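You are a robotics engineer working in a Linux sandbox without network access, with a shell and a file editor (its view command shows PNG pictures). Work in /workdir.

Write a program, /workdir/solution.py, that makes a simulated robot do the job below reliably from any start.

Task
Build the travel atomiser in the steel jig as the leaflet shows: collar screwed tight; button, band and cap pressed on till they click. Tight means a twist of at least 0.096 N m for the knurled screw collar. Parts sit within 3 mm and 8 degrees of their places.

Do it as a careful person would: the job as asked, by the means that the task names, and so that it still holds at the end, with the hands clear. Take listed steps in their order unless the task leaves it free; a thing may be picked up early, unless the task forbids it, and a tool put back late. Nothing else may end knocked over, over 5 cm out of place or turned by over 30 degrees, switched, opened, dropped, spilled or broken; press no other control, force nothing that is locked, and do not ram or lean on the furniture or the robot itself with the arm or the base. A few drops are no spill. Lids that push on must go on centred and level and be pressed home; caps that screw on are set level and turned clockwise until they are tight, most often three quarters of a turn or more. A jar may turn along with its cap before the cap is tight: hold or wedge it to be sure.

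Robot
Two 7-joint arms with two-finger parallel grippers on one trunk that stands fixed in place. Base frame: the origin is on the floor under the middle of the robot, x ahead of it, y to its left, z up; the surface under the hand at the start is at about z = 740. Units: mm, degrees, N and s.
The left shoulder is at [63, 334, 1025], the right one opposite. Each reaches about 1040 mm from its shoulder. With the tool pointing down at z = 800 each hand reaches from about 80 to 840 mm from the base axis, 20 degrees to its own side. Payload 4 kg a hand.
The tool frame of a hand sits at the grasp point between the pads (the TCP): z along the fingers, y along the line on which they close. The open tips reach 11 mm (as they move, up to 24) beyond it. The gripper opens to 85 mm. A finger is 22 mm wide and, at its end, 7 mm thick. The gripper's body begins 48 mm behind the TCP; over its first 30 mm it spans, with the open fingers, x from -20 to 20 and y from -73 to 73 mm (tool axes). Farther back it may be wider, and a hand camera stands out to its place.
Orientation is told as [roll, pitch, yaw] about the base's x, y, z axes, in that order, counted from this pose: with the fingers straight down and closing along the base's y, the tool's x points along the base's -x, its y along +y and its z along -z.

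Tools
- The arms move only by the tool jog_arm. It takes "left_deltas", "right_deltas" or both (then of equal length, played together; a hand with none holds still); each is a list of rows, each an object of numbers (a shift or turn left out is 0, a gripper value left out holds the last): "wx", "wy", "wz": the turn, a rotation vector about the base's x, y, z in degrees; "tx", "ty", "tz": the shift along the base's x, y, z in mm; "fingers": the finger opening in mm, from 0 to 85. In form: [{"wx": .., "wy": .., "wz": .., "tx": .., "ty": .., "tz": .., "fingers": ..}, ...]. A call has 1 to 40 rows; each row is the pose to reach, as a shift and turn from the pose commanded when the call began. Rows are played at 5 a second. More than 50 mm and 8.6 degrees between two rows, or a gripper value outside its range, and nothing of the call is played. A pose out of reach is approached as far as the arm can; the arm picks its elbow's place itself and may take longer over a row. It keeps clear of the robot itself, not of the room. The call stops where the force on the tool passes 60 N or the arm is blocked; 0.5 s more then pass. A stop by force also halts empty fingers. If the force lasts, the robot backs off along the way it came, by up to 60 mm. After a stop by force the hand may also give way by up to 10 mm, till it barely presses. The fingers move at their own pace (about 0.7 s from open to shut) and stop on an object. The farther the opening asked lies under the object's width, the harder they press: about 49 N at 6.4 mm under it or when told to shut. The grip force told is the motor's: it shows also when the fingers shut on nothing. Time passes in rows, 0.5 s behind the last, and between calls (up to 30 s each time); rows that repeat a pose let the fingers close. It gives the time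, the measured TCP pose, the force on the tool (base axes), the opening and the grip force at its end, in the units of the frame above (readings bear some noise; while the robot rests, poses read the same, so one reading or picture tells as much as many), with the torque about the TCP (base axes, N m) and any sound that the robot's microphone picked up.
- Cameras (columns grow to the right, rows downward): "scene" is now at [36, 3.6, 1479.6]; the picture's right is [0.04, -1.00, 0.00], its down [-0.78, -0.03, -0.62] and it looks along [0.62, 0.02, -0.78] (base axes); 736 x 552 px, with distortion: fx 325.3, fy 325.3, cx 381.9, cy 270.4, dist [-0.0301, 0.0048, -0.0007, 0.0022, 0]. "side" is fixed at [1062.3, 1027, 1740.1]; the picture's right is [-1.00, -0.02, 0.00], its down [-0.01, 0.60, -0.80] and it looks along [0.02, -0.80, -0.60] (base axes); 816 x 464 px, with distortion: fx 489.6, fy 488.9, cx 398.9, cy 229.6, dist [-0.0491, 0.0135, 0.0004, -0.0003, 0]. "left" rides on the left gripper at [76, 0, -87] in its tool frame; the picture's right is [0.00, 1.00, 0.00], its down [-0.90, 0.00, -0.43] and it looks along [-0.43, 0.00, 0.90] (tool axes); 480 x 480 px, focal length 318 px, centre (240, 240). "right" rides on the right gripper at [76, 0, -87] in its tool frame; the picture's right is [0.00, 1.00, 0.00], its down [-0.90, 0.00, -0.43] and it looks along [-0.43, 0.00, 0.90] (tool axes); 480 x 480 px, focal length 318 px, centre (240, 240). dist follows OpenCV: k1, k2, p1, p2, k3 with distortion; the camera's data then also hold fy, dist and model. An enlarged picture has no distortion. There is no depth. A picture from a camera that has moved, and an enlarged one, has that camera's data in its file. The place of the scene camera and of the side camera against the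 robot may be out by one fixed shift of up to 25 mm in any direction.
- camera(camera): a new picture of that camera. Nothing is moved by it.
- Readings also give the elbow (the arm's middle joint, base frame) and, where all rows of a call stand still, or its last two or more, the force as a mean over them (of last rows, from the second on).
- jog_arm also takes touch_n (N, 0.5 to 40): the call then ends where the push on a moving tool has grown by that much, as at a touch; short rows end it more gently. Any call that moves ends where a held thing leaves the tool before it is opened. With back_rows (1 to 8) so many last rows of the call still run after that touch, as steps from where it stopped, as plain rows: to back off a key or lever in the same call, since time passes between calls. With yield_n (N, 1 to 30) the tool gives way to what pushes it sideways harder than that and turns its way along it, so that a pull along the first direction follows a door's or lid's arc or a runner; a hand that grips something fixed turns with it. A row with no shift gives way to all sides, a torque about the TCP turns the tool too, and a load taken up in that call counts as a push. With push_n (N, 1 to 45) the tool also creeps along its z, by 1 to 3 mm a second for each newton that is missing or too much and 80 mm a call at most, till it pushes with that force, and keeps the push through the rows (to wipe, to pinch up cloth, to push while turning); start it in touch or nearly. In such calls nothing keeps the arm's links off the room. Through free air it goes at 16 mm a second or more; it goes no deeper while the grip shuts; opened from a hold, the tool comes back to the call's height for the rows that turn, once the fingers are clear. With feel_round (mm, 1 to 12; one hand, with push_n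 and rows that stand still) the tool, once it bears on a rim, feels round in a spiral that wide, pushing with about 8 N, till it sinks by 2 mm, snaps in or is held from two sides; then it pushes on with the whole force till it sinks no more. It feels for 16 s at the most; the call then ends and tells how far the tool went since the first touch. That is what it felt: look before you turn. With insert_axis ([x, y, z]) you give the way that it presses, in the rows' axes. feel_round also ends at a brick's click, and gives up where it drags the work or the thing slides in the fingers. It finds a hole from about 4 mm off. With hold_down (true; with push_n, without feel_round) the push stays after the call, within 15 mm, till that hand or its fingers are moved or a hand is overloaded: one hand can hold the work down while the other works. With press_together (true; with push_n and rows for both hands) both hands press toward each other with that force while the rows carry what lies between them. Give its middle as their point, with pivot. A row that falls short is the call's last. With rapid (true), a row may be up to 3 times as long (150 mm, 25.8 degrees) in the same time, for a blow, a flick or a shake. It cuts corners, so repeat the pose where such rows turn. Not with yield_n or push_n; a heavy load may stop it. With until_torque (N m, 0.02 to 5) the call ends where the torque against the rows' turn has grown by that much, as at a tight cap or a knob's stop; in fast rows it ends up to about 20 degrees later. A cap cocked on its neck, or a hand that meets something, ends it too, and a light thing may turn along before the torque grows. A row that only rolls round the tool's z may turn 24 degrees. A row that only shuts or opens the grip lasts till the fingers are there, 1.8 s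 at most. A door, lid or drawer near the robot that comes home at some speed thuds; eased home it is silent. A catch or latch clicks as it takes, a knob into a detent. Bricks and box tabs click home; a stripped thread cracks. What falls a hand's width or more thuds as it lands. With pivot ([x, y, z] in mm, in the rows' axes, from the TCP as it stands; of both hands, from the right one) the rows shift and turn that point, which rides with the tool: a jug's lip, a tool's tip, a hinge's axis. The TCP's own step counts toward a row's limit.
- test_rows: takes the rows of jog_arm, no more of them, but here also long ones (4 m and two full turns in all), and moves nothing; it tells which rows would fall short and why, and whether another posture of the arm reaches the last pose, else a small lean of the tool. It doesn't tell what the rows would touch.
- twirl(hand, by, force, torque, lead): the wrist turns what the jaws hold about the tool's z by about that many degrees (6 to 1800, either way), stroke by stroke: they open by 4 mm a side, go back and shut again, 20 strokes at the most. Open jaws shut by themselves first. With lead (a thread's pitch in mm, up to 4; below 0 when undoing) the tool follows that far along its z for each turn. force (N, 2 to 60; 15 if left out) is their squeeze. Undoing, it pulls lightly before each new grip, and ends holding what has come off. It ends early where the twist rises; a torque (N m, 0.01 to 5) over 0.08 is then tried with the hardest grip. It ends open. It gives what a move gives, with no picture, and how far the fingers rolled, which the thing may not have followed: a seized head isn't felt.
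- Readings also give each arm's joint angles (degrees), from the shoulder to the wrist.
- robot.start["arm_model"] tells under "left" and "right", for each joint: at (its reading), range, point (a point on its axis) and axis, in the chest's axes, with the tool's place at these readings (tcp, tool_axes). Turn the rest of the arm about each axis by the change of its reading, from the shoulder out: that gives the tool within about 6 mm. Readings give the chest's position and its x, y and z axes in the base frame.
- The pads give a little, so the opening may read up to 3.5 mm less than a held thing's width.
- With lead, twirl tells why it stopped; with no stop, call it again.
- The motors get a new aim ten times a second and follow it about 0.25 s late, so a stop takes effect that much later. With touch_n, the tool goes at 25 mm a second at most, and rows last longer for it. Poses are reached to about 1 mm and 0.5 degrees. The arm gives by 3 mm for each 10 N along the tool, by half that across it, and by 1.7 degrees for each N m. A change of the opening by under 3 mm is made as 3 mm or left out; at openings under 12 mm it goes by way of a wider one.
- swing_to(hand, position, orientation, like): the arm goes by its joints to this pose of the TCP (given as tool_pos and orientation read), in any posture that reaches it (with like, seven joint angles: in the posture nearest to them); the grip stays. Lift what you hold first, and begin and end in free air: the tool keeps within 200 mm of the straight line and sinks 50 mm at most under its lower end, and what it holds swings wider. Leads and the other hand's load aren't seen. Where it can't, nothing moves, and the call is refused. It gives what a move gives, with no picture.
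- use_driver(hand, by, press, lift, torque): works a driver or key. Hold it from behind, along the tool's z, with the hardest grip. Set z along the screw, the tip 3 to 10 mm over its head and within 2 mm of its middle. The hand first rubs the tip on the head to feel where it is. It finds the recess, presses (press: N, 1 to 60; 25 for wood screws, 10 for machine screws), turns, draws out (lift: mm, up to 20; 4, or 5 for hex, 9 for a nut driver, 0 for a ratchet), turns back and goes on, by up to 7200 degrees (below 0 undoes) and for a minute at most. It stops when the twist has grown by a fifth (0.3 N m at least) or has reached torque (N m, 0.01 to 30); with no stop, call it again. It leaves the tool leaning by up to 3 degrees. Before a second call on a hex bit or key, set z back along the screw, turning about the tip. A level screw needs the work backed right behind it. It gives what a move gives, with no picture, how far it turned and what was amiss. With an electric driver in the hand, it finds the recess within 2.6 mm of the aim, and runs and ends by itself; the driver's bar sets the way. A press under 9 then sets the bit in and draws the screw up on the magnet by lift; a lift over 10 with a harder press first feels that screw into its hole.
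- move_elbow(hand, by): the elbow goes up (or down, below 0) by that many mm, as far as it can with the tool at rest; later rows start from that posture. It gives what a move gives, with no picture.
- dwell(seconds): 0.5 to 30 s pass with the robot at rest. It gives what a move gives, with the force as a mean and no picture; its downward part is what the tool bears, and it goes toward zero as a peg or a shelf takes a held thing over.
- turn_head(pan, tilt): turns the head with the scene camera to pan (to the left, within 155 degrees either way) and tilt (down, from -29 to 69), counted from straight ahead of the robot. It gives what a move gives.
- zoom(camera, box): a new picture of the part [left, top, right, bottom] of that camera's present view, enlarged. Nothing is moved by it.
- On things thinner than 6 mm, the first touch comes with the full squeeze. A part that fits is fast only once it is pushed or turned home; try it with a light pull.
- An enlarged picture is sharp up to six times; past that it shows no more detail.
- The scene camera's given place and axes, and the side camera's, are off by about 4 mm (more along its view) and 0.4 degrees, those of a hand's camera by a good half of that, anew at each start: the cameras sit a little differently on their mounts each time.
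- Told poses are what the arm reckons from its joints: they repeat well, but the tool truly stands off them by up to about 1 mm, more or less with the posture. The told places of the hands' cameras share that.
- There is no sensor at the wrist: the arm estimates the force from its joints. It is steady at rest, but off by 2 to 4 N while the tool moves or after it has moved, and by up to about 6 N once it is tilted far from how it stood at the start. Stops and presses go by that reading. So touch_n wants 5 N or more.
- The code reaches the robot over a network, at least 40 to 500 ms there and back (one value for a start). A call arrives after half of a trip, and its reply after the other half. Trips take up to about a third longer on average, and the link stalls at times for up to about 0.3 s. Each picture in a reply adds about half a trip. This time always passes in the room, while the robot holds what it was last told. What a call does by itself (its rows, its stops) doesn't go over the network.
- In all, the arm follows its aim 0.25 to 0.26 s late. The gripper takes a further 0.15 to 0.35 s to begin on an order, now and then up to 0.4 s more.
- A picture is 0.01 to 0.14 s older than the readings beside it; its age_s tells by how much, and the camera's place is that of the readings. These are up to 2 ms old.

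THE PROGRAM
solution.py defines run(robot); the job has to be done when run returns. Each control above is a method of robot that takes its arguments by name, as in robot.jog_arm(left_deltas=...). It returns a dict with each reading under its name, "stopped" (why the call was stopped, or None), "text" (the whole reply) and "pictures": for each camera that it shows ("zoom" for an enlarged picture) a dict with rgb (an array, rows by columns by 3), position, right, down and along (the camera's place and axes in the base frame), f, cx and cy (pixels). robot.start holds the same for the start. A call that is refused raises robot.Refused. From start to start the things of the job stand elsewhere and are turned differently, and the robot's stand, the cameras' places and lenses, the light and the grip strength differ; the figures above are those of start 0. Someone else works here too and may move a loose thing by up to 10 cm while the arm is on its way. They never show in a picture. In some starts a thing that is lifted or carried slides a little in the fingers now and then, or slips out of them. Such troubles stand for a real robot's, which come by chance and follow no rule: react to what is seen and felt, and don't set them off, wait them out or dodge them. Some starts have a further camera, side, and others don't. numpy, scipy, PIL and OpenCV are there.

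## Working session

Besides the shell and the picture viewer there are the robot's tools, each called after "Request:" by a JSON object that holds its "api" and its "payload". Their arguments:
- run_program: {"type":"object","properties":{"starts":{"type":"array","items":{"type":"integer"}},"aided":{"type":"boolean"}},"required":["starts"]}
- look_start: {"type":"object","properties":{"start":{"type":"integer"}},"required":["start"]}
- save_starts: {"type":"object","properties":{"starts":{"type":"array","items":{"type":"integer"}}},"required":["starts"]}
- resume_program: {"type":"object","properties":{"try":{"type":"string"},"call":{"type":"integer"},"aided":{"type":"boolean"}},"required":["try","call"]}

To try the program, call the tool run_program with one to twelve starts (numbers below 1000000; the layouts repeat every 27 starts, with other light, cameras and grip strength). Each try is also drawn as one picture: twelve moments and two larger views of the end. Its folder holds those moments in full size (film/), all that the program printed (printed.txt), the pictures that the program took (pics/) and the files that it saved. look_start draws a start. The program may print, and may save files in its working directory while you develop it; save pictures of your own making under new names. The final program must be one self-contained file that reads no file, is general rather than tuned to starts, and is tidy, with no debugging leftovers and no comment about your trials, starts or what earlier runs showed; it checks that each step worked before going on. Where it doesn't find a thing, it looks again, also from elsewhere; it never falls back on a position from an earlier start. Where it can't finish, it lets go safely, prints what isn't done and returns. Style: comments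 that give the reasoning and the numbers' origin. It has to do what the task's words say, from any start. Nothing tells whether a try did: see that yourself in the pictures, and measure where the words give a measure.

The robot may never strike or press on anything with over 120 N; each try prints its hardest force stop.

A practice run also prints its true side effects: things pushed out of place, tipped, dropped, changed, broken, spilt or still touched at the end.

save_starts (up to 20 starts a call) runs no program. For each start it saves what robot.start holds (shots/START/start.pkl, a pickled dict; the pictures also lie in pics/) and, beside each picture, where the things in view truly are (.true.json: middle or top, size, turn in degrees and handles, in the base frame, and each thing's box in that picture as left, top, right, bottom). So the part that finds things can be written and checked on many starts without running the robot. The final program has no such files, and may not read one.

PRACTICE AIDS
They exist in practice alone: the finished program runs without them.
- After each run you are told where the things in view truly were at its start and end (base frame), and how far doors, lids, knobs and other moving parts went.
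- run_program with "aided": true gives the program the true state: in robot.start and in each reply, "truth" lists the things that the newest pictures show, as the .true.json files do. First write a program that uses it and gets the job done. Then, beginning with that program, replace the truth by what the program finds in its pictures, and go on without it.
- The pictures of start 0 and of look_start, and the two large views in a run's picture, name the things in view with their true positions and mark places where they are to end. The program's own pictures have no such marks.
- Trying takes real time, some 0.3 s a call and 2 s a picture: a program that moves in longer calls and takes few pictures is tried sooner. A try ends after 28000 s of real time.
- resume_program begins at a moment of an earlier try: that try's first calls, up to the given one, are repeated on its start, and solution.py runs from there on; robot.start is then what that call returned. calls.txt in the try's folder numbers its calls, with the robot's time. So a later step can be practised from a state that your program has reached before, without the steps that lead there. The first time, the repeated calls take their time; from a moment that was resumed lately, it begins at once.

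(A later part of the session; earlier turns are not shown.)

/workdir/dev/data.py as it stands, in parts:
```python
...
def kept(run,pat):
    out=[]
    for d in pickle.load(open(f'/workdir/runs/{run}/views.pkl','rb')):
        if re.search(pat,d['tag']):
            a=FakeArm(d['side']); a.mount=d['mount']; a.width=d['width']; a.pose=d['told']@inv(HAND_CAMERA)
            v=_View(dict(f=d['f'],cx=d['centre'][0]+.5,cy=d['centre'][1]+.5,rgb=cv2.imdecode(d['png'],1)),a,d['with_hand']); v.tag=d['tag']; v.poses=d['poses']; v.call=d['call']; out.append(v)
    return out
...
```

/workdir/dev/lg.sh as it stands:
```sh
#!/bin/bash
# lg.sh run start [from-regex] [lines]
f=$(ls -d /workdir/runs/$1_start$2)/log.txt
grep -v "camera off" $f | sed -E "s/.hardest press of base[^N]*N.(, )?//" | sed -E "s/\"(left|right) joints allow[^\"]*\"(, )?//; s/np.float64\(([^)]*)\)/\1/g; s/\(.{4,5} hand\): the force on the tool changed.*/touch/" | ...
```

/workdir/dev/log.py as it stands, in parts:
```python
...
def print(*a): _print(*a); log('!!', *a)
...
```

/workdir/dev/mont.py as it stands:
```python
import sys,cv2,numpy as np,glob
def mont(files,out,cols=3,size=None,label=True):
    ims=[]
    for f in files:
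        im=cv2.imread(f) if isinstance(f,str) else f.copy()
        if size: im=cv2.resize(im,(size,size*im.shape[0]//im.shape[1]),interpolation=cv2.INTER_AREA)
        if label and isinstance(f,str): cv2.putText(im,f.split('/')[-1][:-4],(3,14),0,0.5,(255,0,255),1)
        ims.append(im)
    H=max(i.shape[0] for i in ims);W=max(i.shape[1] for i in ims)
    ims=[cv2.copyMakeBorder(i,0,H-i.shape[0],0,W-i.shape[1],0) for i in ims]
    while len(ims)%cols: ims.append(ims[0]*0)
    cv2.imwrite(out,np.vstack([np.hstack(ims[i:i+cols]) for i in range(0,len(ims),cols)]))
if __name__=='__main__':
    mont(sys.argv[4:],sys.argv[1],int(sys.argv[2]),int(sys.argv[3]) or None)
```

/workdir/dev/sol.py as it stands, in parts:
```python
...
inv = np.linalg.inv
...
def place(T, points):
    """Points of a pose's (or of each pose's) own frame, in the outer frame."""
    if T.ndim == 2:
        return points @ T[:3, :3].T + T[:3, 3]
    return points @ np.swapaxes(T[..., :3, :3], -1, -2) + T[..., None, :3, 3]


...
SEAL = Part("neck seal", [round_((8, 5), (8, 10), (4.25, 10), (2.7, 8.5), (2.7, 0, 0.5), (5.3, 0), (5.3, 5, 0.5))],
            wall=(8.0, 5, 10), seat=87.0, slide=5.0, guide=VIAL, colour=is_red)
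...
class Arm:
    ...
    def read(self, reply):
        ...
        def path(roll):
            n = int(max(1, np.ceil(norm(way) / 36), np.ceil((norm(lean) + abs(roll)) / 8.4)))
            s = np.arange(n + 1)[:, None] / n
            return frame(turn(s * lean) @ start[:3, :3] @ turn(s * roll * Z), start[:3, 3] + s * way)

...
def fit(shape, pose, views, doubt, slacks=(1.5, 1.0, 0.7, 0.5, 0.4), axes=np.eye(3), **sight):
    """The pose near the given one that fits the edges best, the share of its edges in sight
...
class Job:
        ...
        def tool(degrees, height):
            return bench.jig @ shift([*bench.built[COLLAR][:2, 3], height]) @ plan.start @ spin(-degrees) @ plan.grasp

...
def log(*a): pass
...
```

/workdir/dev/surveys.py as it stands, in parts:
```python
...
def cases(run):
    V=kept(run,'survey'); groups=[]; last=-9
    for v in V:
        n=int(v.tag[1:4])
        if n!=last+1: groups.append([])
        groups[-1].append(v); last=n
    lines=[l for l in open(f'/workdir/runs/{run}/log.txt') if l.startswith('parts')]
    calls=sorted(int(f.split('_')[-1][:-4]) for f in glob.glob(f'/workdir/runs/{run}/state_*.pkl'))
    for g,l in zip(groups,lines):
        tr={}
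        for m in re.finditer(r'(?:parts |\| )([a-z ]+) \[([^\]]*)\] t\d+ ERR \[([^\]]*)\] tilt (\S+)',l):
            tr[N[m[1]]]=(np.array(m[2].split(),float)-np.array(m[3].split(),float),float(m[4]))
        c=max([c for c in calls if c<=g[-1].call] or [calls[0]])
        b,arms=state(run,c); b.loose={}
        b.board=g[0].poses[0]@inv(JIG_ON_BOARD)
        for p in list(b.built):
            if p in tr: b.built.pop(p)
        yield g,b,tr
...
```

Request:
{"api": "run_program", "payload": {"starts": [63,69,24,26,27,65,13,68,71,5], "aided": true}}

```text
start 63: the program ran to its end; ended at 412 s after 254 calls; force stops 0; side effects: none; picture: runs/046_start63/film.png
truly, at the start (base frame, mm): square atomiser case middle [714.0, -40.0, 783.0], turned 79.0 degrees; square refill vial middle [705.0, 295.0, 792.0], turned -2.0 degrees; atomiser pump middle [660.0, 260.0, 795.0], turned 90.0 degrees; leather case sleeve middle [597.0, -89.0, 768.0], turned 151.0 degrees; knurled screw collar middle [622.0, 346.0, 749.0], turned 35.0 degrees; spray button middle [751.0, 280.0, 759.0], turned 126.0 degrees; copper trim band middle [674.0, -146.0, 751.0], turned -89.0 degrees; tall atomiser cap middle [708.0, 189.0, 769.0], turned 19.0 degrees; atomiser leaflet middle [439.0, 151.0, 873.0], turned 87.0 degrees; atomiser parts board middle [705.0, 90.0, 777.0], turned 90.0 degrees; steel atomiser jig middle [735.0, 90.0, 764.0], turned 90.0 degrees
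truly, at the end (base frame, mm): square atomiser case middle [735.0, 90.0, 791.0], turned 179.0 degrees; square refill vial middle [735.0, 90.0, 804.0], turned 89.0 degrees; neck seal middle [734.0, 90.0, 844.0], turned 75.0 degrees; atomiser pump middle [660.0, 260.0, 795.0], turned 90.0 degrees; leather case sleeve middle [597.0, -89.0, 768.0], turned 151.0 degrees; knurled screw collar middle [622.0, 346.0, 749.0], turned 35.0 degrees; spray button middle [751.0, 280.0, 759.0], turned 126.0 degrees; copper trim band middle [674.0, -146.0, 751.0], turned -89.0 degrees; tall atomiser cap middle [708.0, 189.0, 769.0], turned 16.0 degrees; steel atomiser jig middle [735.0, 90.0, 764.0], turned 90.0 degrees; atomiser parts board middle [705.0, 90.0, 777.0], turned 90.0 degrees; atomiser leaflet middle [439.0, 151.0, 873.0], turned 87.0 degrees
At the case: the case is no longer where it was.
CRASH y", line 2231, in run
    try: _run(Spy(robot))
         ~~~~^^^^^^^^^^^^
  File "solution.py", line 2155, in run
    job.work()
    ~~~~~~~~^^
  File "solution.py", line 2143, in work
    self.fit_part(part)
    ~~~~~~~~~~~~~^^^^^^
  File "solution.py", line 2238, in _fit_part
    if part is PUMP: raise TimeoutError('enough')
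                     ^^^^^^^^^^^^^^^^^^^^^^^^^^^^
TimeoutError: enough

start 69: the program ran to its end; ended at 373 s after 194 calls; force stops 0; side effects: none; picture: runs/046_start69/film.png
truly, at the start (base frame, mm): square atomiser case middle [633.0, -102.0, 783.0], turned -73.0 degrees; square refill vial middle [662.0, -9.0, 792.0], turned 47.0 degrees; neck seal middle [765.0, -10.0, 764.0], turned 90.0 degrees; atomiser pump middle [660.0, 260.0, 795.0], turned 90.0 degrees; leather case sleeve middle [615.0, 258.0, 768.0], turned 102.0 degrees; knurled screw collar middle [655.0, 355.0, 749.0], turned -98.0 degrees; spray button middle [634.0, 343.0, 747.0], turned -121.0 degrees; copper trim band middle [695.0, -148.0, 751.0], turned 18.0 degrees; tall atomiser cap middle [607.0, 45.0, 769.0], turned -178.0 degrees; atomiser leaflet middle [452.0, 47.0, 873.0], turned 88.0 degrees; atomiser parts board middle [705.0, 90.0, 777.0], turned 90.0 degrees; steel atomiser jig middle [735.0, 90.0, 764.0], turned 90.0 degrees
truly, at the end (base frame, mm): square atomiser case middle [735.0, 90.0, 791.0], turned 0.0 degrees; square refill vial middle [736.0, 90.0, 804.0], turned 90.0 degrees; neck seal middle [736.0, 90.0, 844.0], turned 6.0 degrees; atomiser pump middle [660.0, 260.0, 795.0], turned 90.0 degrees; leather case sleeve middle [615.0, 258.0, 768.0], turned 102.0 degrees; knurled screw collar middle [655.0, 355.0, 749.0], turned -98.0 degrees; spray button middle [634.0, 343.0, 747.0], turned -121.0 degrees; copper trim band middle [695.0, -148.0, 751.0], turned 18.0 degrees; tall atomiser cap middle [607.0, 45.0, 769.0], turned 177.0 degrees; steel atomiser jig middle [735.0, 90.0, 764.0], turned 90.0 degrees; atomiser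 parts board middle [705.0, 90.0, 777.0], turned 90.0 degrees; atomiser leaflet middle [452.0, 47.0, 873.0], turned 88.0 degrees
At the neck seal: the neck seal slipped out of the fingers.
CRASH y", line 2231, in run
    try: _run(Spy(robot))
         ~~~~^^^^^^^^^^^^
  File "solution.py", line 2155, in run
    job.work()
    ~~~~~~~~^^
  File "solution.py", line 2143, in work
    self.fit_part(part)
    ~~~~~~~~~~~~~^^^^^^
  File "solution.py", line 2238, in _fit_part
    if part is PUMP: raise TimeoutError('enough')
                     ^^^^^^^^^^^^^^^^^^^^^^^^^^^^
TimeoutError: enough

start 24: the program ran to its end; ended at 326 s after 183 calls; force stops 0; side effects: none; picture: runs/046_start24/film.png
truly, at the start (base frame, mm): square atomiser case middle [694.0, 229.0, 783.0], turned -111.0 degrees; square refill vial middle [795.0, 111.0, 762.0], turned 96.0 degrees; neck seal middle [585.0, 110.0, 764.0], turned -90.0 degrees; atomiser pump middle [690.0, -160.0, 795.0], turned -90.0 degrees; leather case sleeve middle [754.0, -80.0, 768.0], turned -169.0 degrees; knurled screw collar middle [630.0, 91.0, 761.0], turned 100.0 degrees; spray button middle [692.0, -220.0, 747.0], turned -52.0 degrees; copper trim band middle [608.0, 209.0, 756.0], turned 149.0 degrees; tall atomiser cap middle [716.0, 50.0, 769.0], turned -165.0 degrees; steel atomiser jig middle [615.0, 10.0, 764.0], turned -90.0 degrees; atomiser parts board middle [645.0, 10.0, 777.0], turned -90.0 degrees
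truly, at the end (base frame, mm): square atomiser case middle [615.0, 10.0, 791.0], turned 0.0 degrees; square refill vial middle [615.0, 10.0, 804.0], turned -90.0 degrees; neck seal middle [615.0, 10.0, 844.0], turned -45.0 degrees; atomiser pump middle [690.0, -160.0, 795.0], turned -90.0 degrees; leather case sleeve middle [754.0, -80.0, 768.0], turned -169.0 degrees; knurled screw collar middle [630.0, 91.0, 761.0], turned 100.0 degrees; spray button middle [692.0, -220.0, 747.0], turned -52.0 degrees; copper trim band middle [608.0, 209.0, 756.0], turned 149.0 degrees; tall atomiser cap middle [716.0, 50.0, 769.0], turned -163.0 degrees; steel atomiser jig middle [615.0, 10.0, 764.0], turned -90.0 degrees; atomiser parts board middle [645.0, 10.0, 777.0], turned -90.0 degrees; atomiser leaflet middle [919.0, -26.0, 873.0], turned -90.0 degrees
CRASH y", line 2231, in run
    try: _run(Spy(robot))
         ~~~~^^^^^^^^^^^^
  File "solution.py", line 2155, in run
    job.work()
    ~~~~~~~~^^
  File "solution.py", line 2143, in work
    self.fit_part(part)
    ~~~~~~~~~~~~~^^^^^^
  File "solution.py", line 2238, in _fit_part
    if part is PUMP: raise TimeoutError('enough')
                     ^^^^^^^^^^^^^^^^^^^^^^^^^^^^
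TimeoutError: enough

start 26: the program ran to its end; ended at 262 s after 148 calls; force stops 0; side effects: none; picture: runs/046_start26/film.png
truly, at the start (base frame, mm): square atomiser case middle [514.0, -21.0, 775.0], turned -35.0 degrees; square refill vial middle [609.0, -161.0, 792.0], turned -42.0 degrees; neck seal middle [715.0, -160.0, 764.0], turned 90.0 degrees; atomiser pump middle [610.0, 110.0, 795.0], turned 90.0 degrees; leather case sleeve middle [655.0, -218.0, 768.0], turned 2.0 degrees; knurled screw collar middle [682.0, 19.0, 761.0], turned -135.0 degrees; spray button middle [576.0, 179.0, 747.0], turned -159.0 degrees; copper trim band middle [652.0, -339.0, 744.0], turned 91.0 degrees; tall atomiser cap middle [507.0, -144.0, 757.0], turned 180.0 degrees; atomiser leaflet middle [390.0, -60.0, 873.0], turned 90.0 degrees; atomiser parts board middle [655.0, -60.0, 777.0], turned 90.0 degrees; steel atomiser jig middle [685.0, -60.0, 764.0], turned 90.0 degrees
truly, at the end (base frame, mm): square atomiser case middle [685.0, -60.0, 791.0], turned -90.0 degrees; square refill vial middle [685.0, -60.0, 804.0], turned -90.0 degrees; neck seal middle [685.0, -60.0, 844.0], turned 153.0 degrees; atomiser pump middle [610.0, 110.0, 795.0], turned 90.0 degrees; leather case sleeve middle [655.0, -218.0, 768.0], turned 2.0 degrees; knurled screw collar middle [682.0, 19.0, 761.0], turned -135.0 degrees; spray button middle [576.0, 179.0, 747.0], turned -159.0 degrees; copper trim band middle [652.0, -339.0, 744.0], turned 91.0 degrees; tall atomiser cap middle [507.0, -144.0, 757.0], turned 180.0 degrees; steel atomiser jig middle [685.0, -60.0, 764.0], turned 90.0 degrees; atomiser parts board middle [655.0, -60.0,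 777.0], turned 90.0 degrees; atomiser leaflet middle [390.0, -60.0, 873.0], turned 90.0 degrees
CRASH y", line 2231, in run
    try: _run(Spy(robot))
         ~~~~^^^^^^^^^^^^
  File "solution.py", line 2155, in run
    job.work()
    ~~~~~~~~^^
  File "solution.py", line 2143, in work
    self.fit_part(part)
    ~~~~~~~~~~~~~^^^^^^
  File "solution.py", line 2238, in _fit_part
    if part is PUMP: raise TimeoutError('enough')
                     ^^^^^^^^^^^^^^^^^^^^^^^^^^^^
TimeoutError: enough

start 27: the program ran to its end; ended at 263 s after 145 calls; force stops 0; side effects: none; picture: runs/046_start27/film.png
truly, at the start (base frame, mm): square atomiser case middle [573.0, -62.0, 783.0], turned 63.0 degrees; square refill vial middle [569.0, 190.0, 792.0], turned -162.0 degrees; neck seal middle [715.0, -10.0, 764.0], turned 90.0 degrees; atomiser pump middle [610.0, 260.0, 795.0], turned 90.0 degrees; leather case sleeve middle [522.0, 125.0, 763.0], turned -138.0 degrees; knurled screw collar middle [683.0, 331.0, 749.0], turned -153.0 degrees; spray button middle [627.0, 326.0, 747.0], turned 152.0 degrees; copper trim band middle [604.0, -226.0, 744.0], turned -87.0 degrees; tall atomiser cap middle [569.0, 269.0, 769.0], turned 53.0 degrees; atomiser leaflet middle [387.0, 104.0, 873.0], turned 92.0 degrees; atomiser parts board middle [655.0, 90.0, 777.0], turned 90.0 degrees; steel atomiser jig middle [685.0, 90.0, 764.0], turned 90.0 degrees
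truly, at the end (base frame, mm): square atomiser case middle [685.0, 89.0, 791.0], turned 90.0 degrees; square refill vial middle [685.0, 90.0, 804.0], turned 0.0 degrees; neck seal middle [685.0, 90.0, 844.0], turned 11.0 degrees; atomiser pump middle [610.0, 260.0, 795.0], turned 90.0 degrees; leather case sleeve middle [522.0, 125.0, 763.0], turned -138.0 degrees; knurled screw collar middle [683.0, 331.0, 749.0], turned -153.0 degrees; spray button middle [627.0, 326.0, 747.0], turned 152.0 degrees; copper trim band middle [604.0, -226.0, 744.0], turned -87.0 degrees; tall atomiser cap middle [569.0, 269.0, 769.0], turned 43.0 degrees; steel atomiser jig middle [685.0, 90.0, 764.0], turned 90.0 degrees; atomiser parts board middle [655.0, 90.0, 777.0], turned 90.0 degrees; atomiser leaflet middle [387.0, 104.0, 873.0], turned 92.0 degrees
CRASH y", line 2231, in run
    try: _run(Spy(robot))
         ~~~~^^^^^^^^^^^^
  File "solution.py", line 2155, in run
    job.work()
    ~~~~~~~~^^
  File "solution.py", line 2143, in work
    self.fit_part(part)
    ~~~~~~~~~~~~~^^^^^^
  File "solution.py", line 2238, in _fit_part
    if part is PUMP: raise TimeoutError('enough')
                     ^^^^^^^^^^^^^^^^^^^^^^^^^^^^
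TimeoutError: enough

start 65: the program ran to its end; ended at 386 s after 175 calls; force stops 0; side effects: none; picture: runs/046_start65/film.png
truly, at the start (base frame, mm): square atomiser case middle [554.0, -89.0, 756.0], turned -133.0 degrees; square refill vial middle [657.0, 88.0, 792.0], turned 0.0 degrees; neck seal middle [765.0, -10.0, 764.0], turned 90.0 degrees; atomiser pump middle [660.0, 260.0, 795.0], turned 90.0 degrees; leather case sleeve middle [630.0, -112.0, 768.0], turned 95.0 degrees; knurled screw collar middle [604.0, 342.0, 749.0], turned 113.0 degrees; spray button middle [644.0, 319.0, 747.0], turned 75.0 degrees; copper trim band middle [737.0, -147.0, 752.0], turned -149.0 degrees; tall atomiser cap middle [597.0, 51.0, 769.0], turned 180.0 degrees; atomiser leaflet middle [426.0, 61.0, 873.0], turned 89.0 degrees; atomiser parts board middle [705.0, 90.0, 777.0], turned 90.0 degrees; steel atomiser jig middle [735.0, 90.0, 764.0], turned 90.0 degrees
truly, at the end (base frame, mm): square atomiser case middle [735.0, 90.0, 791.0], turned 89.0 degrees; square refill vial middle [735.0, 89.0, 804.0], turned 89.0 degrees; neck seal middle [735.0, 89.0, 844.0], turned 61.0 degrees; atomiser pump middle [660.0, 260.0, 795.0], turned 90.0 degrees; leather case sleeve middle [630.0, -112.0, 768.0], turned 95.0 degrees; knurled screw collar middle [604.0, 342.0, 749.0], turned 113.0 degrees; spray button middle [644.0, 319.0, 747.0], turned 75.0 degrees; copper trim band middle [737.0, -147.0, 752.0], turned -149.0 degrees; tall atomiser cap middle [597.0, 51.0, 769.0], turned 180.0 degrees; steel atomiser jig middle [735.0, 90.0, 764.0], turned 90.0 degrees; atomiser parts board middle [705.0, 90.0, 777.0], turned 90.0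 degrees; atomiser leaflet middle [426.0, 61.0, 873.0], turned 89.0 degrees
CRASH y", line 2231, in run
    try: _run(Spy(robot))
         ~~~~^^^^^^^^^^^^
  File "solution.py", line 2155, in run
    job.work()
    ~~~~~~~~^^
  File "solution.py", line 2143, in work
    self.fit_part(part)
    ~~~~~~~~~~~~~^^^^^^
  File "solution.py", line 2238, in _fit_part
    if part is PUMP: raise TimeoutError('enough')
                     ^^^^^^^^^^^^^^^^^^^^^^^^^^^^
TimeoutError: enough

start 13: the program ran to its end; ended at 405 s after 203 calls; force stops 0; side effects: none; picture: runs/046_start13/film.png
truly, at the start (base frame, mm): square atomiser case middle [572.0, -7.0, 783.0], turned -40.0 degrees; square refill vial middle [572.0, 157.0, 792.0], turned -112.0 degrees; neck seal middle [715.0, -110.0, 764.0], turned 90.0 degrees; atomiser pump middle [610.0, 160.0, 795.0], turned 90.0 degrees; leather case sleeve middle [558.0, 74.0, 768.0], turned 149.0 degrees; knurled screw collar middle [668.0, 251.0, 749.0], turned -76.0 degrees; spray button middle [683.0, 202.0, 759.0], turned 132.0 degrees; copper trim band middle [623.0, -327.0, 744.0], turned -133.0 degrees; tall atomiser cap middle [512.0, -208.0, 763.0], turned 180.0 degrees; atomiser leaflet middle [402.0, 54.0, 873.0], turned 89.0 degrees; atomiser parts board middle [655.0, -10.0, 777.0], turned 90.0 degrees; steel atomiser jig middle [685.0, -10.0, 764.0], turned 90.0 degrees
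truly, at the end (base frame, mm): square atomiser case middle [686.0, -9.0, 791.0], turned 90.0 degrees; square refill vial middle [686.0, -10.0, 804.0], turned -90.0 degrees; neck seal middle [686.0, -10.0, 844.0], turned 48.0 degrees; atomiser pump middle [610.0, 160.0, 795.0], turned 90.0 degrees; leather case sleeve middle [558.0, 74.0, 768.0], turned 149.0 degrees; knurled screw collar middle [668.0, 251.0, 749.0], turned -76.0 degrees; spray button middle [683.0, 202.0, 759.0], turned 132.0 degrees; copper trim band middle [623.0, -327.0, 744.0], turned -133.0 degrees; tall atomiser cap middle [512.0, -208.0, 763.0], turned 180.0 degrees; steel atomiser jig middle [685.0, -10.0, 764.0], turned 90.0 degrees; atomiser parts board middle [655.0, -10.0, 777.0], turned 90.0 degrees; atomiser leaflet middle [402.0, 54.0, 873.0], turned 89.0 degrees
At the neck seal: the fingers closed to 10 mm, which is not the neck seal's width.
CRASH y", line 2231, in run
    try: _run(Spy(robot))
         ~~~~^^^^^^^^^^^^
  File "solution.py", line 2155, in run
    job.work()
    ~~~~~~~~^^
  File "solution.py", line 2143, in work
    self.fit_part(part)
    ~~~~~~~~~~~~~^^^^^^
  File "solution.py", line 2238, in _fit_part
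    if part is PUMP: raise TimeoutError('enough')
                     ^^^^^^^^^^^^^^^^^^^^^^^^^^^^
TimeoutError: enough

start 68: the program ran to its end; ended at 343 s after 154 calls; force stops 0; side effects: none; picture: runs/046_start68/film.png
truly, at the start (base frame, mm): square atomiser case middle [601.0, -245.0, 783.0], turned 10.0 degrees; square refill vial middle [565.0, -112.0, 780.0], turned -160.0 degrees; neck seal middle [765.0, -160.0, 764.0], turned 90.0 degrees; atomiser pump middle [660.0, 110.0, 795.0], turned 90.0 degrees; leather case sleeve middle [573.0, 24.0, 762.0], turned 68.0 degrees; knurled screw collar middle [717.0, -159.0, 761.0], turned -143.0 degrees; spray button middle [616.0, 172.0, 747.0], turned -24.0 degrees; copper trim band middle [710.0, -363.0, 744.0], turned 152.0 degrees; tall atomiser cap middle [611.0, -97.0, 769.0], turned -171.0 degrees; atomiser leaflet middle [440.0, -60.0, 873.0], turned 90.0 degrees; atomiser parts board middle [705.0, -60.0, 777.0], turned 90.0 degrees; steel atomiser jig middle [735.0, -60.0, 764.0], turned 90.0 degrees
truly, at the end (base frame, mm): square atomiser case middle [736.0, -59.0, 791.0], turned -90.0 degrees; square refill vial middle [736.0, -60.0, 804.0], turned 179.0 degrees; neck seal middle [735.0, -60.0, 844.0], turned 110.0 degrees; atomiser pump middle [660.0, 110.0, 795.0], turned 90.0 degrees; leather case sleeve middle [573.0, 24.0, 762.0], turned 68.0 degrees; knurled screw collar middle [717.0, -159.0, 761.0], turned -143.0 degrees; spray button middle [616.0, 172.0, 747.0], turned -24.0 degrees; copper trim band middle [710.0, -363.0, 744.0], turned 152.0 degrees; tall atomiser cap middle [611.0, -97.0, 769.0], turned -173.0 degrees; steel atomiser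 jig middle [735.0, -60.0, 764.0], turned 90.0 degrees; atomiser parts board middle [705.0, -60.0, 777.0], turned 90.0 degrees; atomiser leaflet middle [440.0, -60.0, 873.0], turned 90.0 degrees
CRASH y", line 2231, in run
    try: _run(Spy(robot))
         ~~~~^^^^^^^^^^^^
  File "solution.py", line 2155, in run
    job.work()
    ~~~~~~~~^^
  File "solution.py", line 2143, in work
    self.fit_part(part)
    ~~~~~~~~~~~~~^^^^^^
  File "solution.py", line 2238, in _fit_part
    if part is PUMP: raise TimeoutError('enough')
                     ^^^^^^^^^^^^^^^^^^^^^^^^^^^^
TimeoutError: enough

start 71: the program ran to its end; ended at 340 s after 191 calls; force stops 0; side effects: none; picture: runs/046_start71/film.png
truly, at the start (base frame, mm): square atomiser case middle [596.0, -208.0, 783.0], turned -146.0 degrees; square refill vial middle [616.0, 95.0, 792.0], turned -22.0 degrees; neck seal middle [765.0, -210.0, 764.0], turned 90.0 degrees; atomiser pump middle [660.0, 60.0, 795.0], turned 90.0 degrees; leather case sleeve middle [600.0, -309.0, 768.0], turned -138.0 degrees; knurled screw collar middle [702.0, 125.0, 754.0], turned 2.0 degrees; spray button middle [750.0, 101.0, 759.0], turned 103.0 degrees; copper trim band middle [683.0, -348.0, 751.0], turned -19.0 degrees; tall atomiser cap middle [586.0, -63.0, 767.0], turned -180.0 degrees; atomiser leaflet middle [443.0, -138.0, 873.0], turned 93.0 degrees; atomiser parts board middle [705.0, -110.0, 777.0], turned 90.0 degrees; steel atomiser jig middle [735.0, -110.0, 764.0], turned 90.0 degrees
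truly, at the end (base frame, mm): square atomiser case middle [735.0, -110.0, 791.0], turned -89.0 degrees; square refill vial middle [735.0, -110.0, 804.0], turned -89.0 degrees; neck seal middle [735.0, -110.0, 844.0], turned 60.0 degrees; atomiser pump middle [660.0, 60.0, 795.0], turned 90.0 degrees; leather case sleeve middle [600.0, -309.0, 768.0], turned -138.0 degrees; knurled screw collar middle [702.0, 125.0, 754.0], turned 2.0 degrees; spray button middle [750.0, 101.0, 759.0], turned 103.0 degrees; copper trim band middle [683.0, -348.0, 751.0], turned -19.0 degrees; tall atomiser cap middle [586.0, -63.0, 767.0], turned -180.0 degrees; steel atomiser jig middle [735.0, -110.0, 764.0], turned 90.0 degrees; atomiser parts board middle [705.0, -110.0, 777.0], turned 90.0 degrees; atomiser leaflet middle [443.0, -138.0, 873.0], turned 93.0 degrees
At the case: the case is not where it was expected.
CRASH y", line 2231, in run
    try: _run(Spy(robot))
         ~~~~^^^^^^^^^^^^
  File "solution.py", line 2155, in run
    job.work()
    ~~~~~~~~^^
  File "solution.py", line 2143, in work
    self.fit_part(part)
    ~~~~~~~~~~~~~^^^^^^
  File "solution.py", line 2238, in _fit_part
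    if part is PUMP: raise TimeoutError('enough')
                     ^^^^^^^^^^^^^^^^^^^^^^^^^^^^
TimeoutError: enough

start 5: the program ran to its end; ended at 307 s after 153 calls; force stops 0; side effects: none; picture: runs/046_start5/film.png
truly, at the start (base frame, mm): square atomiser case middle [585.0, -81.0, 783.0], turned 1.0 degrees; square refill vial middle [602.0, 202.0, 792.0], turned 133.0 degrees; neck seal middle [715.0, -110.0, 764.0], turned 90.0 degrees; atomiser pump middle [610.0, 160.0, 795.0], turned 90.0 degrees; leather case sleeve middle [520.0, -169.0, 762.0], turned -19.0 degrees; knurled screw collar middle [680.0, -92.0, 761.0], turned 25.0 degrees; spray button middle [541.0, 221.0, 747.0], turned 95.0 degrees; copper trim band middle [541.0, -269.0, 744.0], turned -176.0 degrees; tall atomiser cap middle [531.0, 151.0, 766.0], turned 180.0 degrees; atomiser leaflet middle [381.0, -23.0, 873.0], turned 90.0 degrees; steel atomiser jig middle [685.0, -10.0, 764.0], turned 90.0 degrees; atomiser parts board middle [655.0, -10.0, 777.0], turned 90.0 degrees
truly, at the end (base frame, mm): square atomiser case middle [685.0, -10.0, 791.0], turned 91.0 degrees; square refill vial middle [685.0, -10.0, 804.0], turned -179.0 degrees; neck seal middle [685.0, -10.0, 844.0], turned 144.0 degrees; atomiser pump middle [610.0, 160.0, 795.0], turned 90.0 degrees; leather case sleeve middle [520.0, -169.0, 762.0], turned -19.0 degrees; knurled screw collar middle [680.0, -92.0, 761.0], turned 25.0 degrees; spray button middle [541.0, 221.0, 747.0], turned 95.0 degrees; copper trim band middle [541.0, -269.0, 744.0], turned -176.0 degrees; tall atomiser cap middle [531.0, 151.0, 766.0], turned 180.0 degrees; steel atomiser jig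 middle [685.0, -10.0, 764.0], turned 90.0 degrees; atomiser parts board middle [655.0, -10.0, 777.0], turned 90.0 degrees; atomiser leaflet middle [381.0, -23.0, 873.0], turned 90.0 degrees
CRASH y", line 2231, in run
    try: _run(Spy(robot))
         ~~~~^^^^^^^^^^^^
  File "solution.py", line 2155, in run
    job.work()
    ~~~~~~~~^^
  File "solution.py", line 2143, in work
    self.fit_part(part)
    ~~~~~~~~~~~~~^^^^^^
  File "solution.py", line 2238, in _fit_part
    if part is PUMP: raise TimeoutError('enough')
                     ^^^^^^^^^^^^^^^^^^^^^^^^^^^^
TimeoutError: enough
```

```bash
cd /workdir && for r in 046; do for d in runs/${r}_start*; do s=${d##*start}; echo "--- $r $s"; dev/lg.sh $r $s "== neck seal" 200 170 | sed '/== pump/,$d' | grep -E "plan (jig|aside|press)|grip short|held|in short|!!|wide|^ vial|above" | sed -E 's/plan jig neck seal/P/; s/ yaw.*//' | cut -c1-110 | awk '{printf "%s |", $0} /in short/{print ""} END{print ""}'; done; done 2>/dev/null
```

```text
--- 046 13
 P 1.1 right w 16 pitch 4 [ 1.6 0. 30.1] | grip short -0.7 w 10.3 [-0.9 -0.8 3.3] |!! At the neck seal: the fingers closed to 10 mm, which is not the neck seal's width. | P 1.1 right w 16 pitch 4 [ 1.6 0. 30.1] | grip short -0.5 w 12.0 [1.8 0.6 1.5] | wide 0.94 379 [0.8 0.7] | wide 0.83 255 [0.8 0.2] | vial 0.86 241 [ 0.8 0.2 -0. ] -0.1 | held 1.00 95 [ 0.6 -0. 0.2] [-0. 0.2 -0. ] w 12.0 ERR [-0.1 0.5 -0.5] tilt 0 | above off [-0.1 0.4] centring [-0.8 -0.2] | in short 0.5 (0, 0, 0) [-0.4 -0. ] [1. 0. 2.8] w 12.0 TRUE [685.0, -10.0] [839.0, 849.0] tilt 0 |

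--- 046 24
 P 0.8 left w 16 pitch 0 [ 0. 0. 30.1] | grip short -0.0 w 11.2 [-1.6 -3.7 -0.5] | wide 0.76 420 [-0.3 0.3] | wide 0.67 255 [-0.2 -0.4] | vial 0.80 259 [-0.1 -0.5 -0. ] 0.0 | held 0.96 89 [-0.3 -0. -0.5] [-0.5 -0.6 0.1] w 11.2 ERR [-0.3 -0.1 -0.3] tilt 0 | above off [ 0.1 -0.7] centring [-0.1 -0.5] | in short 0.3 (0, 0, 0) [ 0.3 -0.7] [-0.6 0.5 0.8] w 11.2 TRUE [615.0, 10.0] [839.0, 849.0] tilt 0 |

--- 046 26
 P 0.9 right w 16 pitch 4 [ 1.6 0. 30.1] | grip short 0.6 w 11.9 [-0.1 0.2 -0.3] | wide 0.90 354 [ 0. -0.2] | wide 0.71 260 [ 0.1 -0.1] | vial 0.88 263 [ 0.1 -0. 0. ] 0.1 | held 0.96 95 [ 0. -0. 1.1] [ 0.4 -0.3 0.8] w 11.9 ERR [-0.2 -0.5 -0.2] tilt 0 | above off [-0.1 0.3] centring [-0.1 0. ] | in short -0.3 (0, 0, 0) [0.1 0.3] [-1.1 -0.1 -2.2] w 11.9 TRUE [685.0, -60.0] [839.0, 849.0] tilt 0 |

--- 046 27
 P 1.1 left w 16 pitch 8 [ 3.3 0. 29.9] | grip short -0.9 w 12.5 [-1.9 0.6 2.4] | wide 0.96 370 [ 0.2 -0.5] | wide 0.77 259 [ 0. -0.7] | vial 0.83 259 [ 0.3 -0.4 0. ] 0.8 | held 0.93 93 [ 0.3 -0.1 0.2] [-0. 0.4 -0. ] w 12.5 ERR [-0.4 -0.8 -0.2] tilt 1 | above off [0.2 0.1] centring [-0.3 0.4] | in short 0.9 (0, 0, 0) [0.1 0.2] [-1. -1.5 3. ] w 12.5 TRUE [685.0, 90.0] [839.0, 849.0] tilt 0 |

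--- 046 5
 P 1.0 right w 16 pitch 8 [ 3.3 0. 29.9] | grip short -0.1 w 12.0 [-1.5 -0.3 1.6] | wide 0.83 404 [ 0.4 -0. ] | wide 0.77 271 [0. 0.1] | vial 0.89 269 [-0.1 0.2 0. ] 0.8 | held 0.91 96 [ 0.9 -0. 0.4] [0. 0.8 0. ] w 12.0 ERR [-0.5 0.9 0.7] tilt 2 | above off [0.4 0.3] centring [ 0.1 -0.2] | in short 1.0 (0, 0, 0) [ 1.1 -0.1] [-0.5 0.1 3.9] w 12.0 TRUE [685.0, -10.0] [839.0, 849.0] tilt 0 |

--- 046 63
 P 2.2 left w 16 pitch 12 [ 8.3 0. 29.4] | grip short -0.4 w 12.2 [-1.2 0.5 3. ] | wide 0.97 399 [-0. 0.1] | wide 0.73 259 [ 0.4 -0.3] | vial 0.91 264 [ 0.4 -0.4 -0. ] -0.3 | held 0.94 91 [-0.7 0.1 3.2] [-0.8 0.9 0. ] w 12.2 ERR [-0. 0.9 -2.4] tilt 2 | above off [0.2 0.6] centring [-0.4 0.4] | in short 4.1 (0, 0, 0) [1.1 0.6] [-1.4 0.8 7.8] w 11.8 TRUE [736.0, 90.0] [841.0, 853.0] tilt 4 |
 held 0.95 91 [0.9 0. 0.4] [-0. 1.4 0. ] w 11.8 ERR [ 0.9 -0.2 -0.3] tilt 5 | P 0.6 left w 16 pitch 8 [ 3.3 0. 29.4] | grip short -1.2 w 12.2 [-1.4 0.7 2.1] | wide 0.86 352 [ 0.2 -0.5] | wide 0.70 258 [ 0.5 -0.2] | vial 0.85 266 [ 0.4 -0.1 -0. ] -0.1 | held 0.97 93 [-3. 0.1 3.2] [-0.7 -1.9 -0.9] w 12.2 ERR [-1.9 0.5 -4.2] tilt 1 | above off [-0.1 -0.4] centring [-0.4 0.1] | in short 0.6 (0, 0, 0) [0.4 0.4] [-1.2 0.8 4. ] w 12.2 TRUE [737.0, 90.0] [842.0, 853.0] tilt 3 |
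 P 0.6 left w 16 pitch 8 [ 3.3 0. 29.4] | grip short -0.8 w 11.8 [ 0.3 -0.5 1.2] | wide 0.85 360 [ 0.3 -0.4] | wide 0.75 271 [-0.2 0.1] | vial 0.85 266 [-0.2 0.1 -0. ] -1.1 | held 0.98 89 [-0.1 0. -0.1] [ 0. -0.7 0. ] w 11.0 ERR [-0.2 0.5 -1. ] tilt 0 | above off [ 0.5 -0.2] centring [ 0.2 -0.1] | in short 1.4 (0, 0, 0) [0.1 0.2] [-0.2 -0.5 3.8] w 11.0 TRUE [735.0, 91.0] [839.0, 850.0] tilt 1 |

--- 046 65
 P 2.2 left w 16 pitch 12 [ 8.3 0. 29.4] | grip short -0.3 w 11.6 [ 0.2 -0.7 1.6] | wide 0.92 375 [0.1 0. ] | wide 0.84 271 [ 0.1 -0.1] | vial 0.91 268 [ 0.3 -0.2 -0. ] -1.8 | held 0.99 91 [0. 0. 1.2] [-0. 0.5 -1. ] w 11.6 ERR [ 0.8 -0.2 -0.6] tilt 2 | above off [ 0.1 -0.3] centring [-0.3 0.2] | in short -0.0 (0, 0, 0) [-0.1 0.1] [-1.1 -0.5 2.7] w 11.6 TRUE [735.0, 90.0] [839.0, 849.0] tilt 1 |

--- 046 68
 P 1.3 right w 16 pitch 8 [ 6.8 0. 29.4] | grip short -0.3 w 12.0 [-0.1 1. 2.4] | wide 0.83 384 [0.2 0.6] | wide 0.60 250 [ 0.5 -0.2] | vial 0.87 251 [0.5 0.4 0. ] 0.0 | held 0.95 92 [1. 0. 0.4] [0. 0.7 0. ] w 12.0 ERR [-0.6 0.4 0.4] tilt 2 | above off [-0.2 0.5] centring [-0.5 -0.4] | in short 1.1 (0, 0, 0) [ 0.8 -0.4] [-0.7 -0.1 3.9] w 12.0 TRUE [735.0, -60.0] [839.0, 849.0] tilt 0 |

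--- 046 69
 P 1.6 left w 16 pitch 16 [ 9.9 0. 28.8] | grip short 0.1 w 12.0 [1. 0.7 2.5] | > 128 jog_arm ['stopped in row 3 (left hand): the held thing left the tool; the commanded pose is now the mea |!! At the neck seal: the neck seal slipped out of the fingers. | P 1.9 left w 16 pitch 16 [ 9.9 0. 28.8] | grip short 0.7 w 12.0 [ 1.1 -0.6 2.4] | wide 0.92 332 [ 0.4 -0.7] | wide 0.71 278 [ 0.4 -0.5] | vial 0.90 278 [ 0.3 -0.5 -0. ] -0.5 | held 0.94 87 [0.8 0.2 0.4] [ 0.1 -0.3 0.1] w 11.5 ERR [-0.4 -0.7 0.9] tilt 5 | above off [ 0.1 -0.5] centring [-0.3 0.5] | in short 3.1 (0, 0, 0) [ 0.7 -0. ] [ 0.3 -0.4 5.4] w 11.5 TRUE [736.0, 90.0] [839.0, 851.0] tilt 5 |

--- 046 71
 P 1.1 right w 16 pitch 8 [ 3.3 0. 30.4] | grip short -0.2 w 10.8 [0.2 0.3 3.6] | wide 0.86 400 [0.2 0. ] | wide 0.87 252 [ 0.9 -0.1] | vial 0.88 255 [ 0.9 -0.2 0. ] 0.7 | held 0.92 92 [0.5 0. 0.2] [ 0. -0.4 0. ] w 10.8 ERR [ 0.9 -0.2 0.6] tilt 1 | above off [ 0.1 -0.2] centring [-0.9 0.1] | in short 1.6 (0, 0, 0) [-0.6 0.4] [2.2 1. 3.4] w 10.8 TRUE [734.0, -110.0] [839.0, 849.0] tilt 0 |
```

```bash
cd /workdir && cat dev/data.py | head -40; python - <<'E'
import cv2,glob
import sys; sys.path.insert(0,'dev')
from mont import mont
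fs=sorted(glob.glob('runs/046_start63/*held_neck_seal.jpg'))+sorted(glob.glob('runs/046_start69/*held_neck_seal.jpg'))+sorted(glob.glob('runs/046_start65/*held_neck_seal.jpg'))
ims=[cv2.resize(cv2.imread(f)[130:350,130:350],(480,480),interpolation=cv2.INTER_CUBIC) for f in fs]
print(fs); mont(ims,'tmp/m.png',3)
E
```

```text
import pickle,glob,sys,time,json,re
sys.path.insert(0,'/workdir/dev')
from sol import *
from mont import mont
np.set_printoptions(precision=2,suppress=True,linewidth=170)
KEY={'case':CASE,'vial':VIAL,'seal':SEAL,'pump':PUMP,'collar':COLLAR,'button':BUTTON,'sleeve':SLEEVE,'band':BAND,'cap':CAP}
_View=View
def View(pic,arm,with_hand=False):
    arm.pose=frame(Rotation.from_matrix(np.stack([pic['right'],pic['down'],pic['along']],1)).as_matrix(),pic['position'])@inv(HAND_CAMERA)
    return _View(pic,arm,with_hand)
def kept(run,pat):
    out=[]
    for d in pickle.load(open(f'/workdir/runs/{run}/views.pkl','rb')):
        if re.search(pat,d['tag']):
            a=FakeArm(d['side']); a.mount=d['mount']; a.width=d['width']; a.pose=d['told']@inv(HAND_CAMERA)
            v=_View(dict(f=d['f'],cx=d['centre'][0]+.5,cy=d['centre'][1]+.5,rgb=cv2.imdecode(d['png'],1)),a,d['with_hand']); v.tag=d['tag']; v.poses=d['poses']; v.call=d['call']; out.append(v)
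    return out
def state(run,call=None):
    fs=sorted(glob.glob(f'/workdir/runs/{run}/state_*.pkl'),key=lambda f:int(f.split('_')[-1][:-4]))
    st=pickle.load(open([f for f in fs if call is None or int(f.split('_')[-1][:-4])<=call][-1],'rb')); N={p.name:p for p in PARTS}
    b=Bench(st['board'],st['leaflet']); b.loose={N[n]:T for n,T in st['loose'].items()}; b.built={N[n]:T for n,T in st['built'].items()}
    class R: start=pickle.load(open('/workdir/shots/0/start.pkl','rb'))
    arms=[Arm(R,'left'),Arm(R,'right')]
    for a,d in zip(arms,st['arms']): a.__dict__.update(d); a.part=N.get(a.part)
    return b,arms
class FakeArm:
    def __init__(s,side): s.side=side; s.mount=np.eye(4); s.camera=HAND_CAMERA; s.width=85.2; s.sign=1 if side=='left' else -1
def starts(): return sorted({int(f.split('start')[1].split('/')[0]) for f in glob.glob('/workdir/runs/*/survey.pkl') if '022_' not in f})
def load(s):
    D=pickle.load(open(sorted(glob.glob(f'/workdir/runs/*_start{s}/survey.pkl'))[-1],'rb'))
    arms={h:FakeArm(h) for h in('left','right')}
    over=[View(d['pic'],arms[d['side']]) for d in D['data'] if d['tag']=='over']
    sur=[View(d['pic'],arms[d['side']]) for d in D['data'] if d['tag']=='survey']
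    jig=[View(d['jig'],arms[d['side']]) for d in D['data'] if 'jig' in d]
    return arms,over,sur,jig,D['truth'],D
def overlay(v,items,sc=2,box=None):
    im=cv2.resize(v.rgb[:,:,::-1],None,fx=sc,fy=sc,interpolation=cv2.INTER_CUBIC)
    for k,(shape,T) in enumerate(items):
        vis=shape.in_sight(place(inv(T),v.eye))
        for u in (v.pixel(place(T,shape.points[vis]))+.5)*sc-.5:
['runs/046_start63/k036_held_neck_seal.jpg', 'runs/046_start63/k037_held_neck_seal.jpg', 'runs/046_start63/k042_held_neck_seal.jpg', 'runs/046_start63/k047_held_neck_seal.jpg', 'runs/046_start69/k036_held_neck_seal.jpg', 'runs/046_start65/k031_held_neck_seal.jpg']
```

View /workdir/tmp/m.png

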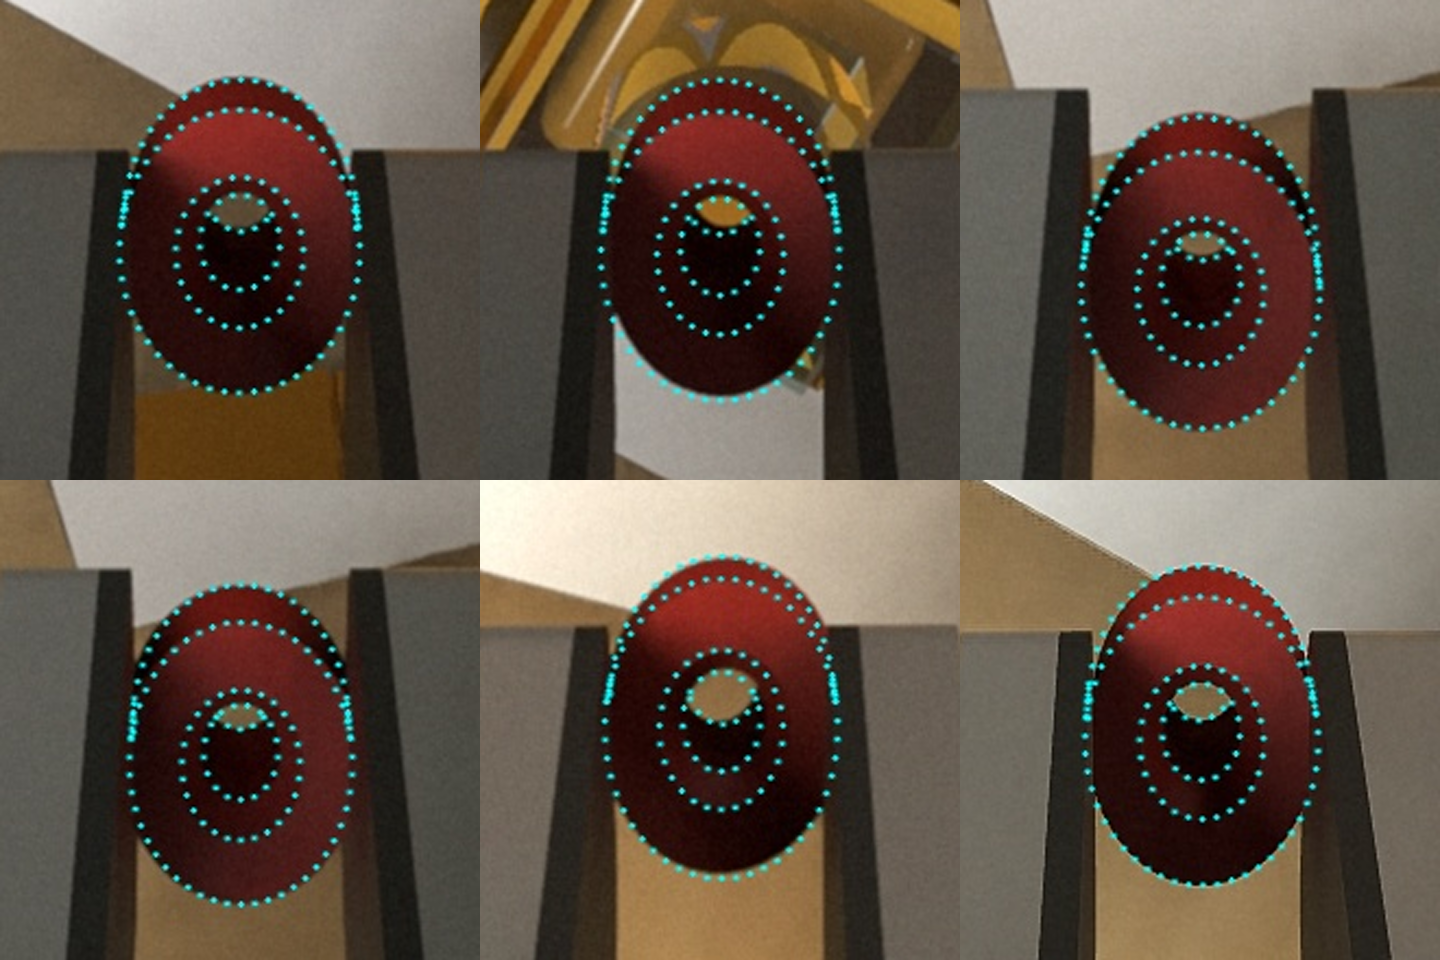

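```bash
cd /workdir && export OMP_NUM_THREADS=1 OPENBLAS_NUM_THREADS=1 && cat > tmp/t20.py <<'E'
import sys; sys.path.insert(0,'/workdir/dev')
from data import *
import os
rows=[]
for run in sorted(glob.glob('/workdir/runs/04[456]_start*')):
    run=os.path.basename(run)
    L=open(f'/workdir/runs/{run}/log.txt').read()
    L=L[L.index('== neck seal'):L.index('== pump')]
    H=re.findall(r'held [\d.]+ \d+ \[([^\]]*)\] \[[^\]]*\] w ([\d.]+) ERR \[([^\]]*)\]',L)
    V=kept(run,'held_neck')
    if len(H)!=len(V): print(run,'mismatch'); continue
    for v,(d,w,e) in zip(V,H):
        d=np.array(d.split(),float); e=np.array(e.split(),float)
        sq=lambda o: np.diag([1,min((v.width+o)/16,1),1,1])
        P=inv(v.tool@sq(0.5))@v.poses[0]
        out=[]
        for o in (0.5,0,-0.5):
            T=v.tool@sq(o)@P
            for _ in range(2):
                s=fit(SEAL.solid,T,[v],[10,0.3,10,1,5,1],axes=v.tool[:3,:3]); T=s.pose
            z=(place(inv(v.tool@sq(o))@T,SEAL.solid.middle)-place(P,SEAL.solid.middle))[2]
            out+=[d[2]+z,s.share]
        rows.append([d[2],d[2]+e[2],*out]); 
        if abs(d[2])>1.5: print(run,v.tag[:4],np.array(rows[-1]))
rows=np.array(rows); print(len(rows),'mean',rows.mean(0),'\nstd',rows.std(0), np.corrcoef(rows[:,[0,1,2,4,6]].T)[1])
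E
python tmp/t20.py
```

```text
044_start13 k036 [ 1.9   0.8   3.45  0.95  1.34  0.95 -0.61  0.96]
044_start24 k048 [ 2.5   0.5   2.39  0.93  0.86  0.95 -0.82  0.97]
044_start24 k053 [ 2.4   0.4   2.61  0.95  0.66  0.92 -1.55  0.93]
045_start63 k027 [ 2.5   0.8   1.66  0.94  0.08  0.98 -1.84  0.98]
045_start65 k031 [ 1.9   0.5   2.12  0.99  0.47  0.99 -1.36  0.99]
045_start69 k058 [ 2.   -0.1   1.56  0.98 -1.57  0.91 -2.93  0.88]Traceback (most recent call last):
  File "/workdir/tmp/t20.py", line 8, in <module>
    L=L[L.index('== neck seal'):L.index('== pump')]
                                ~~~~~~~^^^^^^^^^^^
ValueError: substring not found
```

```bash
cd /workdir && export OMP_NUM_THREADS=1 OPENBLAS_NUM_THREADS=1 && sed -i "s/L=L\[L.index('== neck seal'):L.index('== pump')\]/L=L[L.index('== neck seal'):].split('== pump')[0]/" tmp/t20.py && python tmp/t20.py | tail -8
```

```text
044_start24 k053 [ 2.4   0.4   2.61  0.95  0.66  0.92 -1.55  0.93]
045_start63 k027 [ 2.5   0.8   1.66  0.94  0.08  0.98 -1.84  0.98]
045_start65 k031 [ 1.9   0.5   2.12  0.99  0.47  0.99 -1.36  0.99]
045_start69 k058 [ 2.   -0.1   1.56  0.98 -1.57  0.91 -2.93  0.88]
046_start63 k036 [3.2  0.8  3.41 0.95 2.   0.97 0.11 0.98]
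046_start63 k042 [ 3.2  -1.    4.15  0.96  1.93  0.98 -0.31  0.99]
45 mean [ 0.76  0.22  1.54  0.95 -0.28  0.96 -2.18  0.96] 
std [0.89 0.66 1.35 0.02 1.32 0.02 1.18 0.03] [0.19 1.   0.1  0.16 0.18]
```

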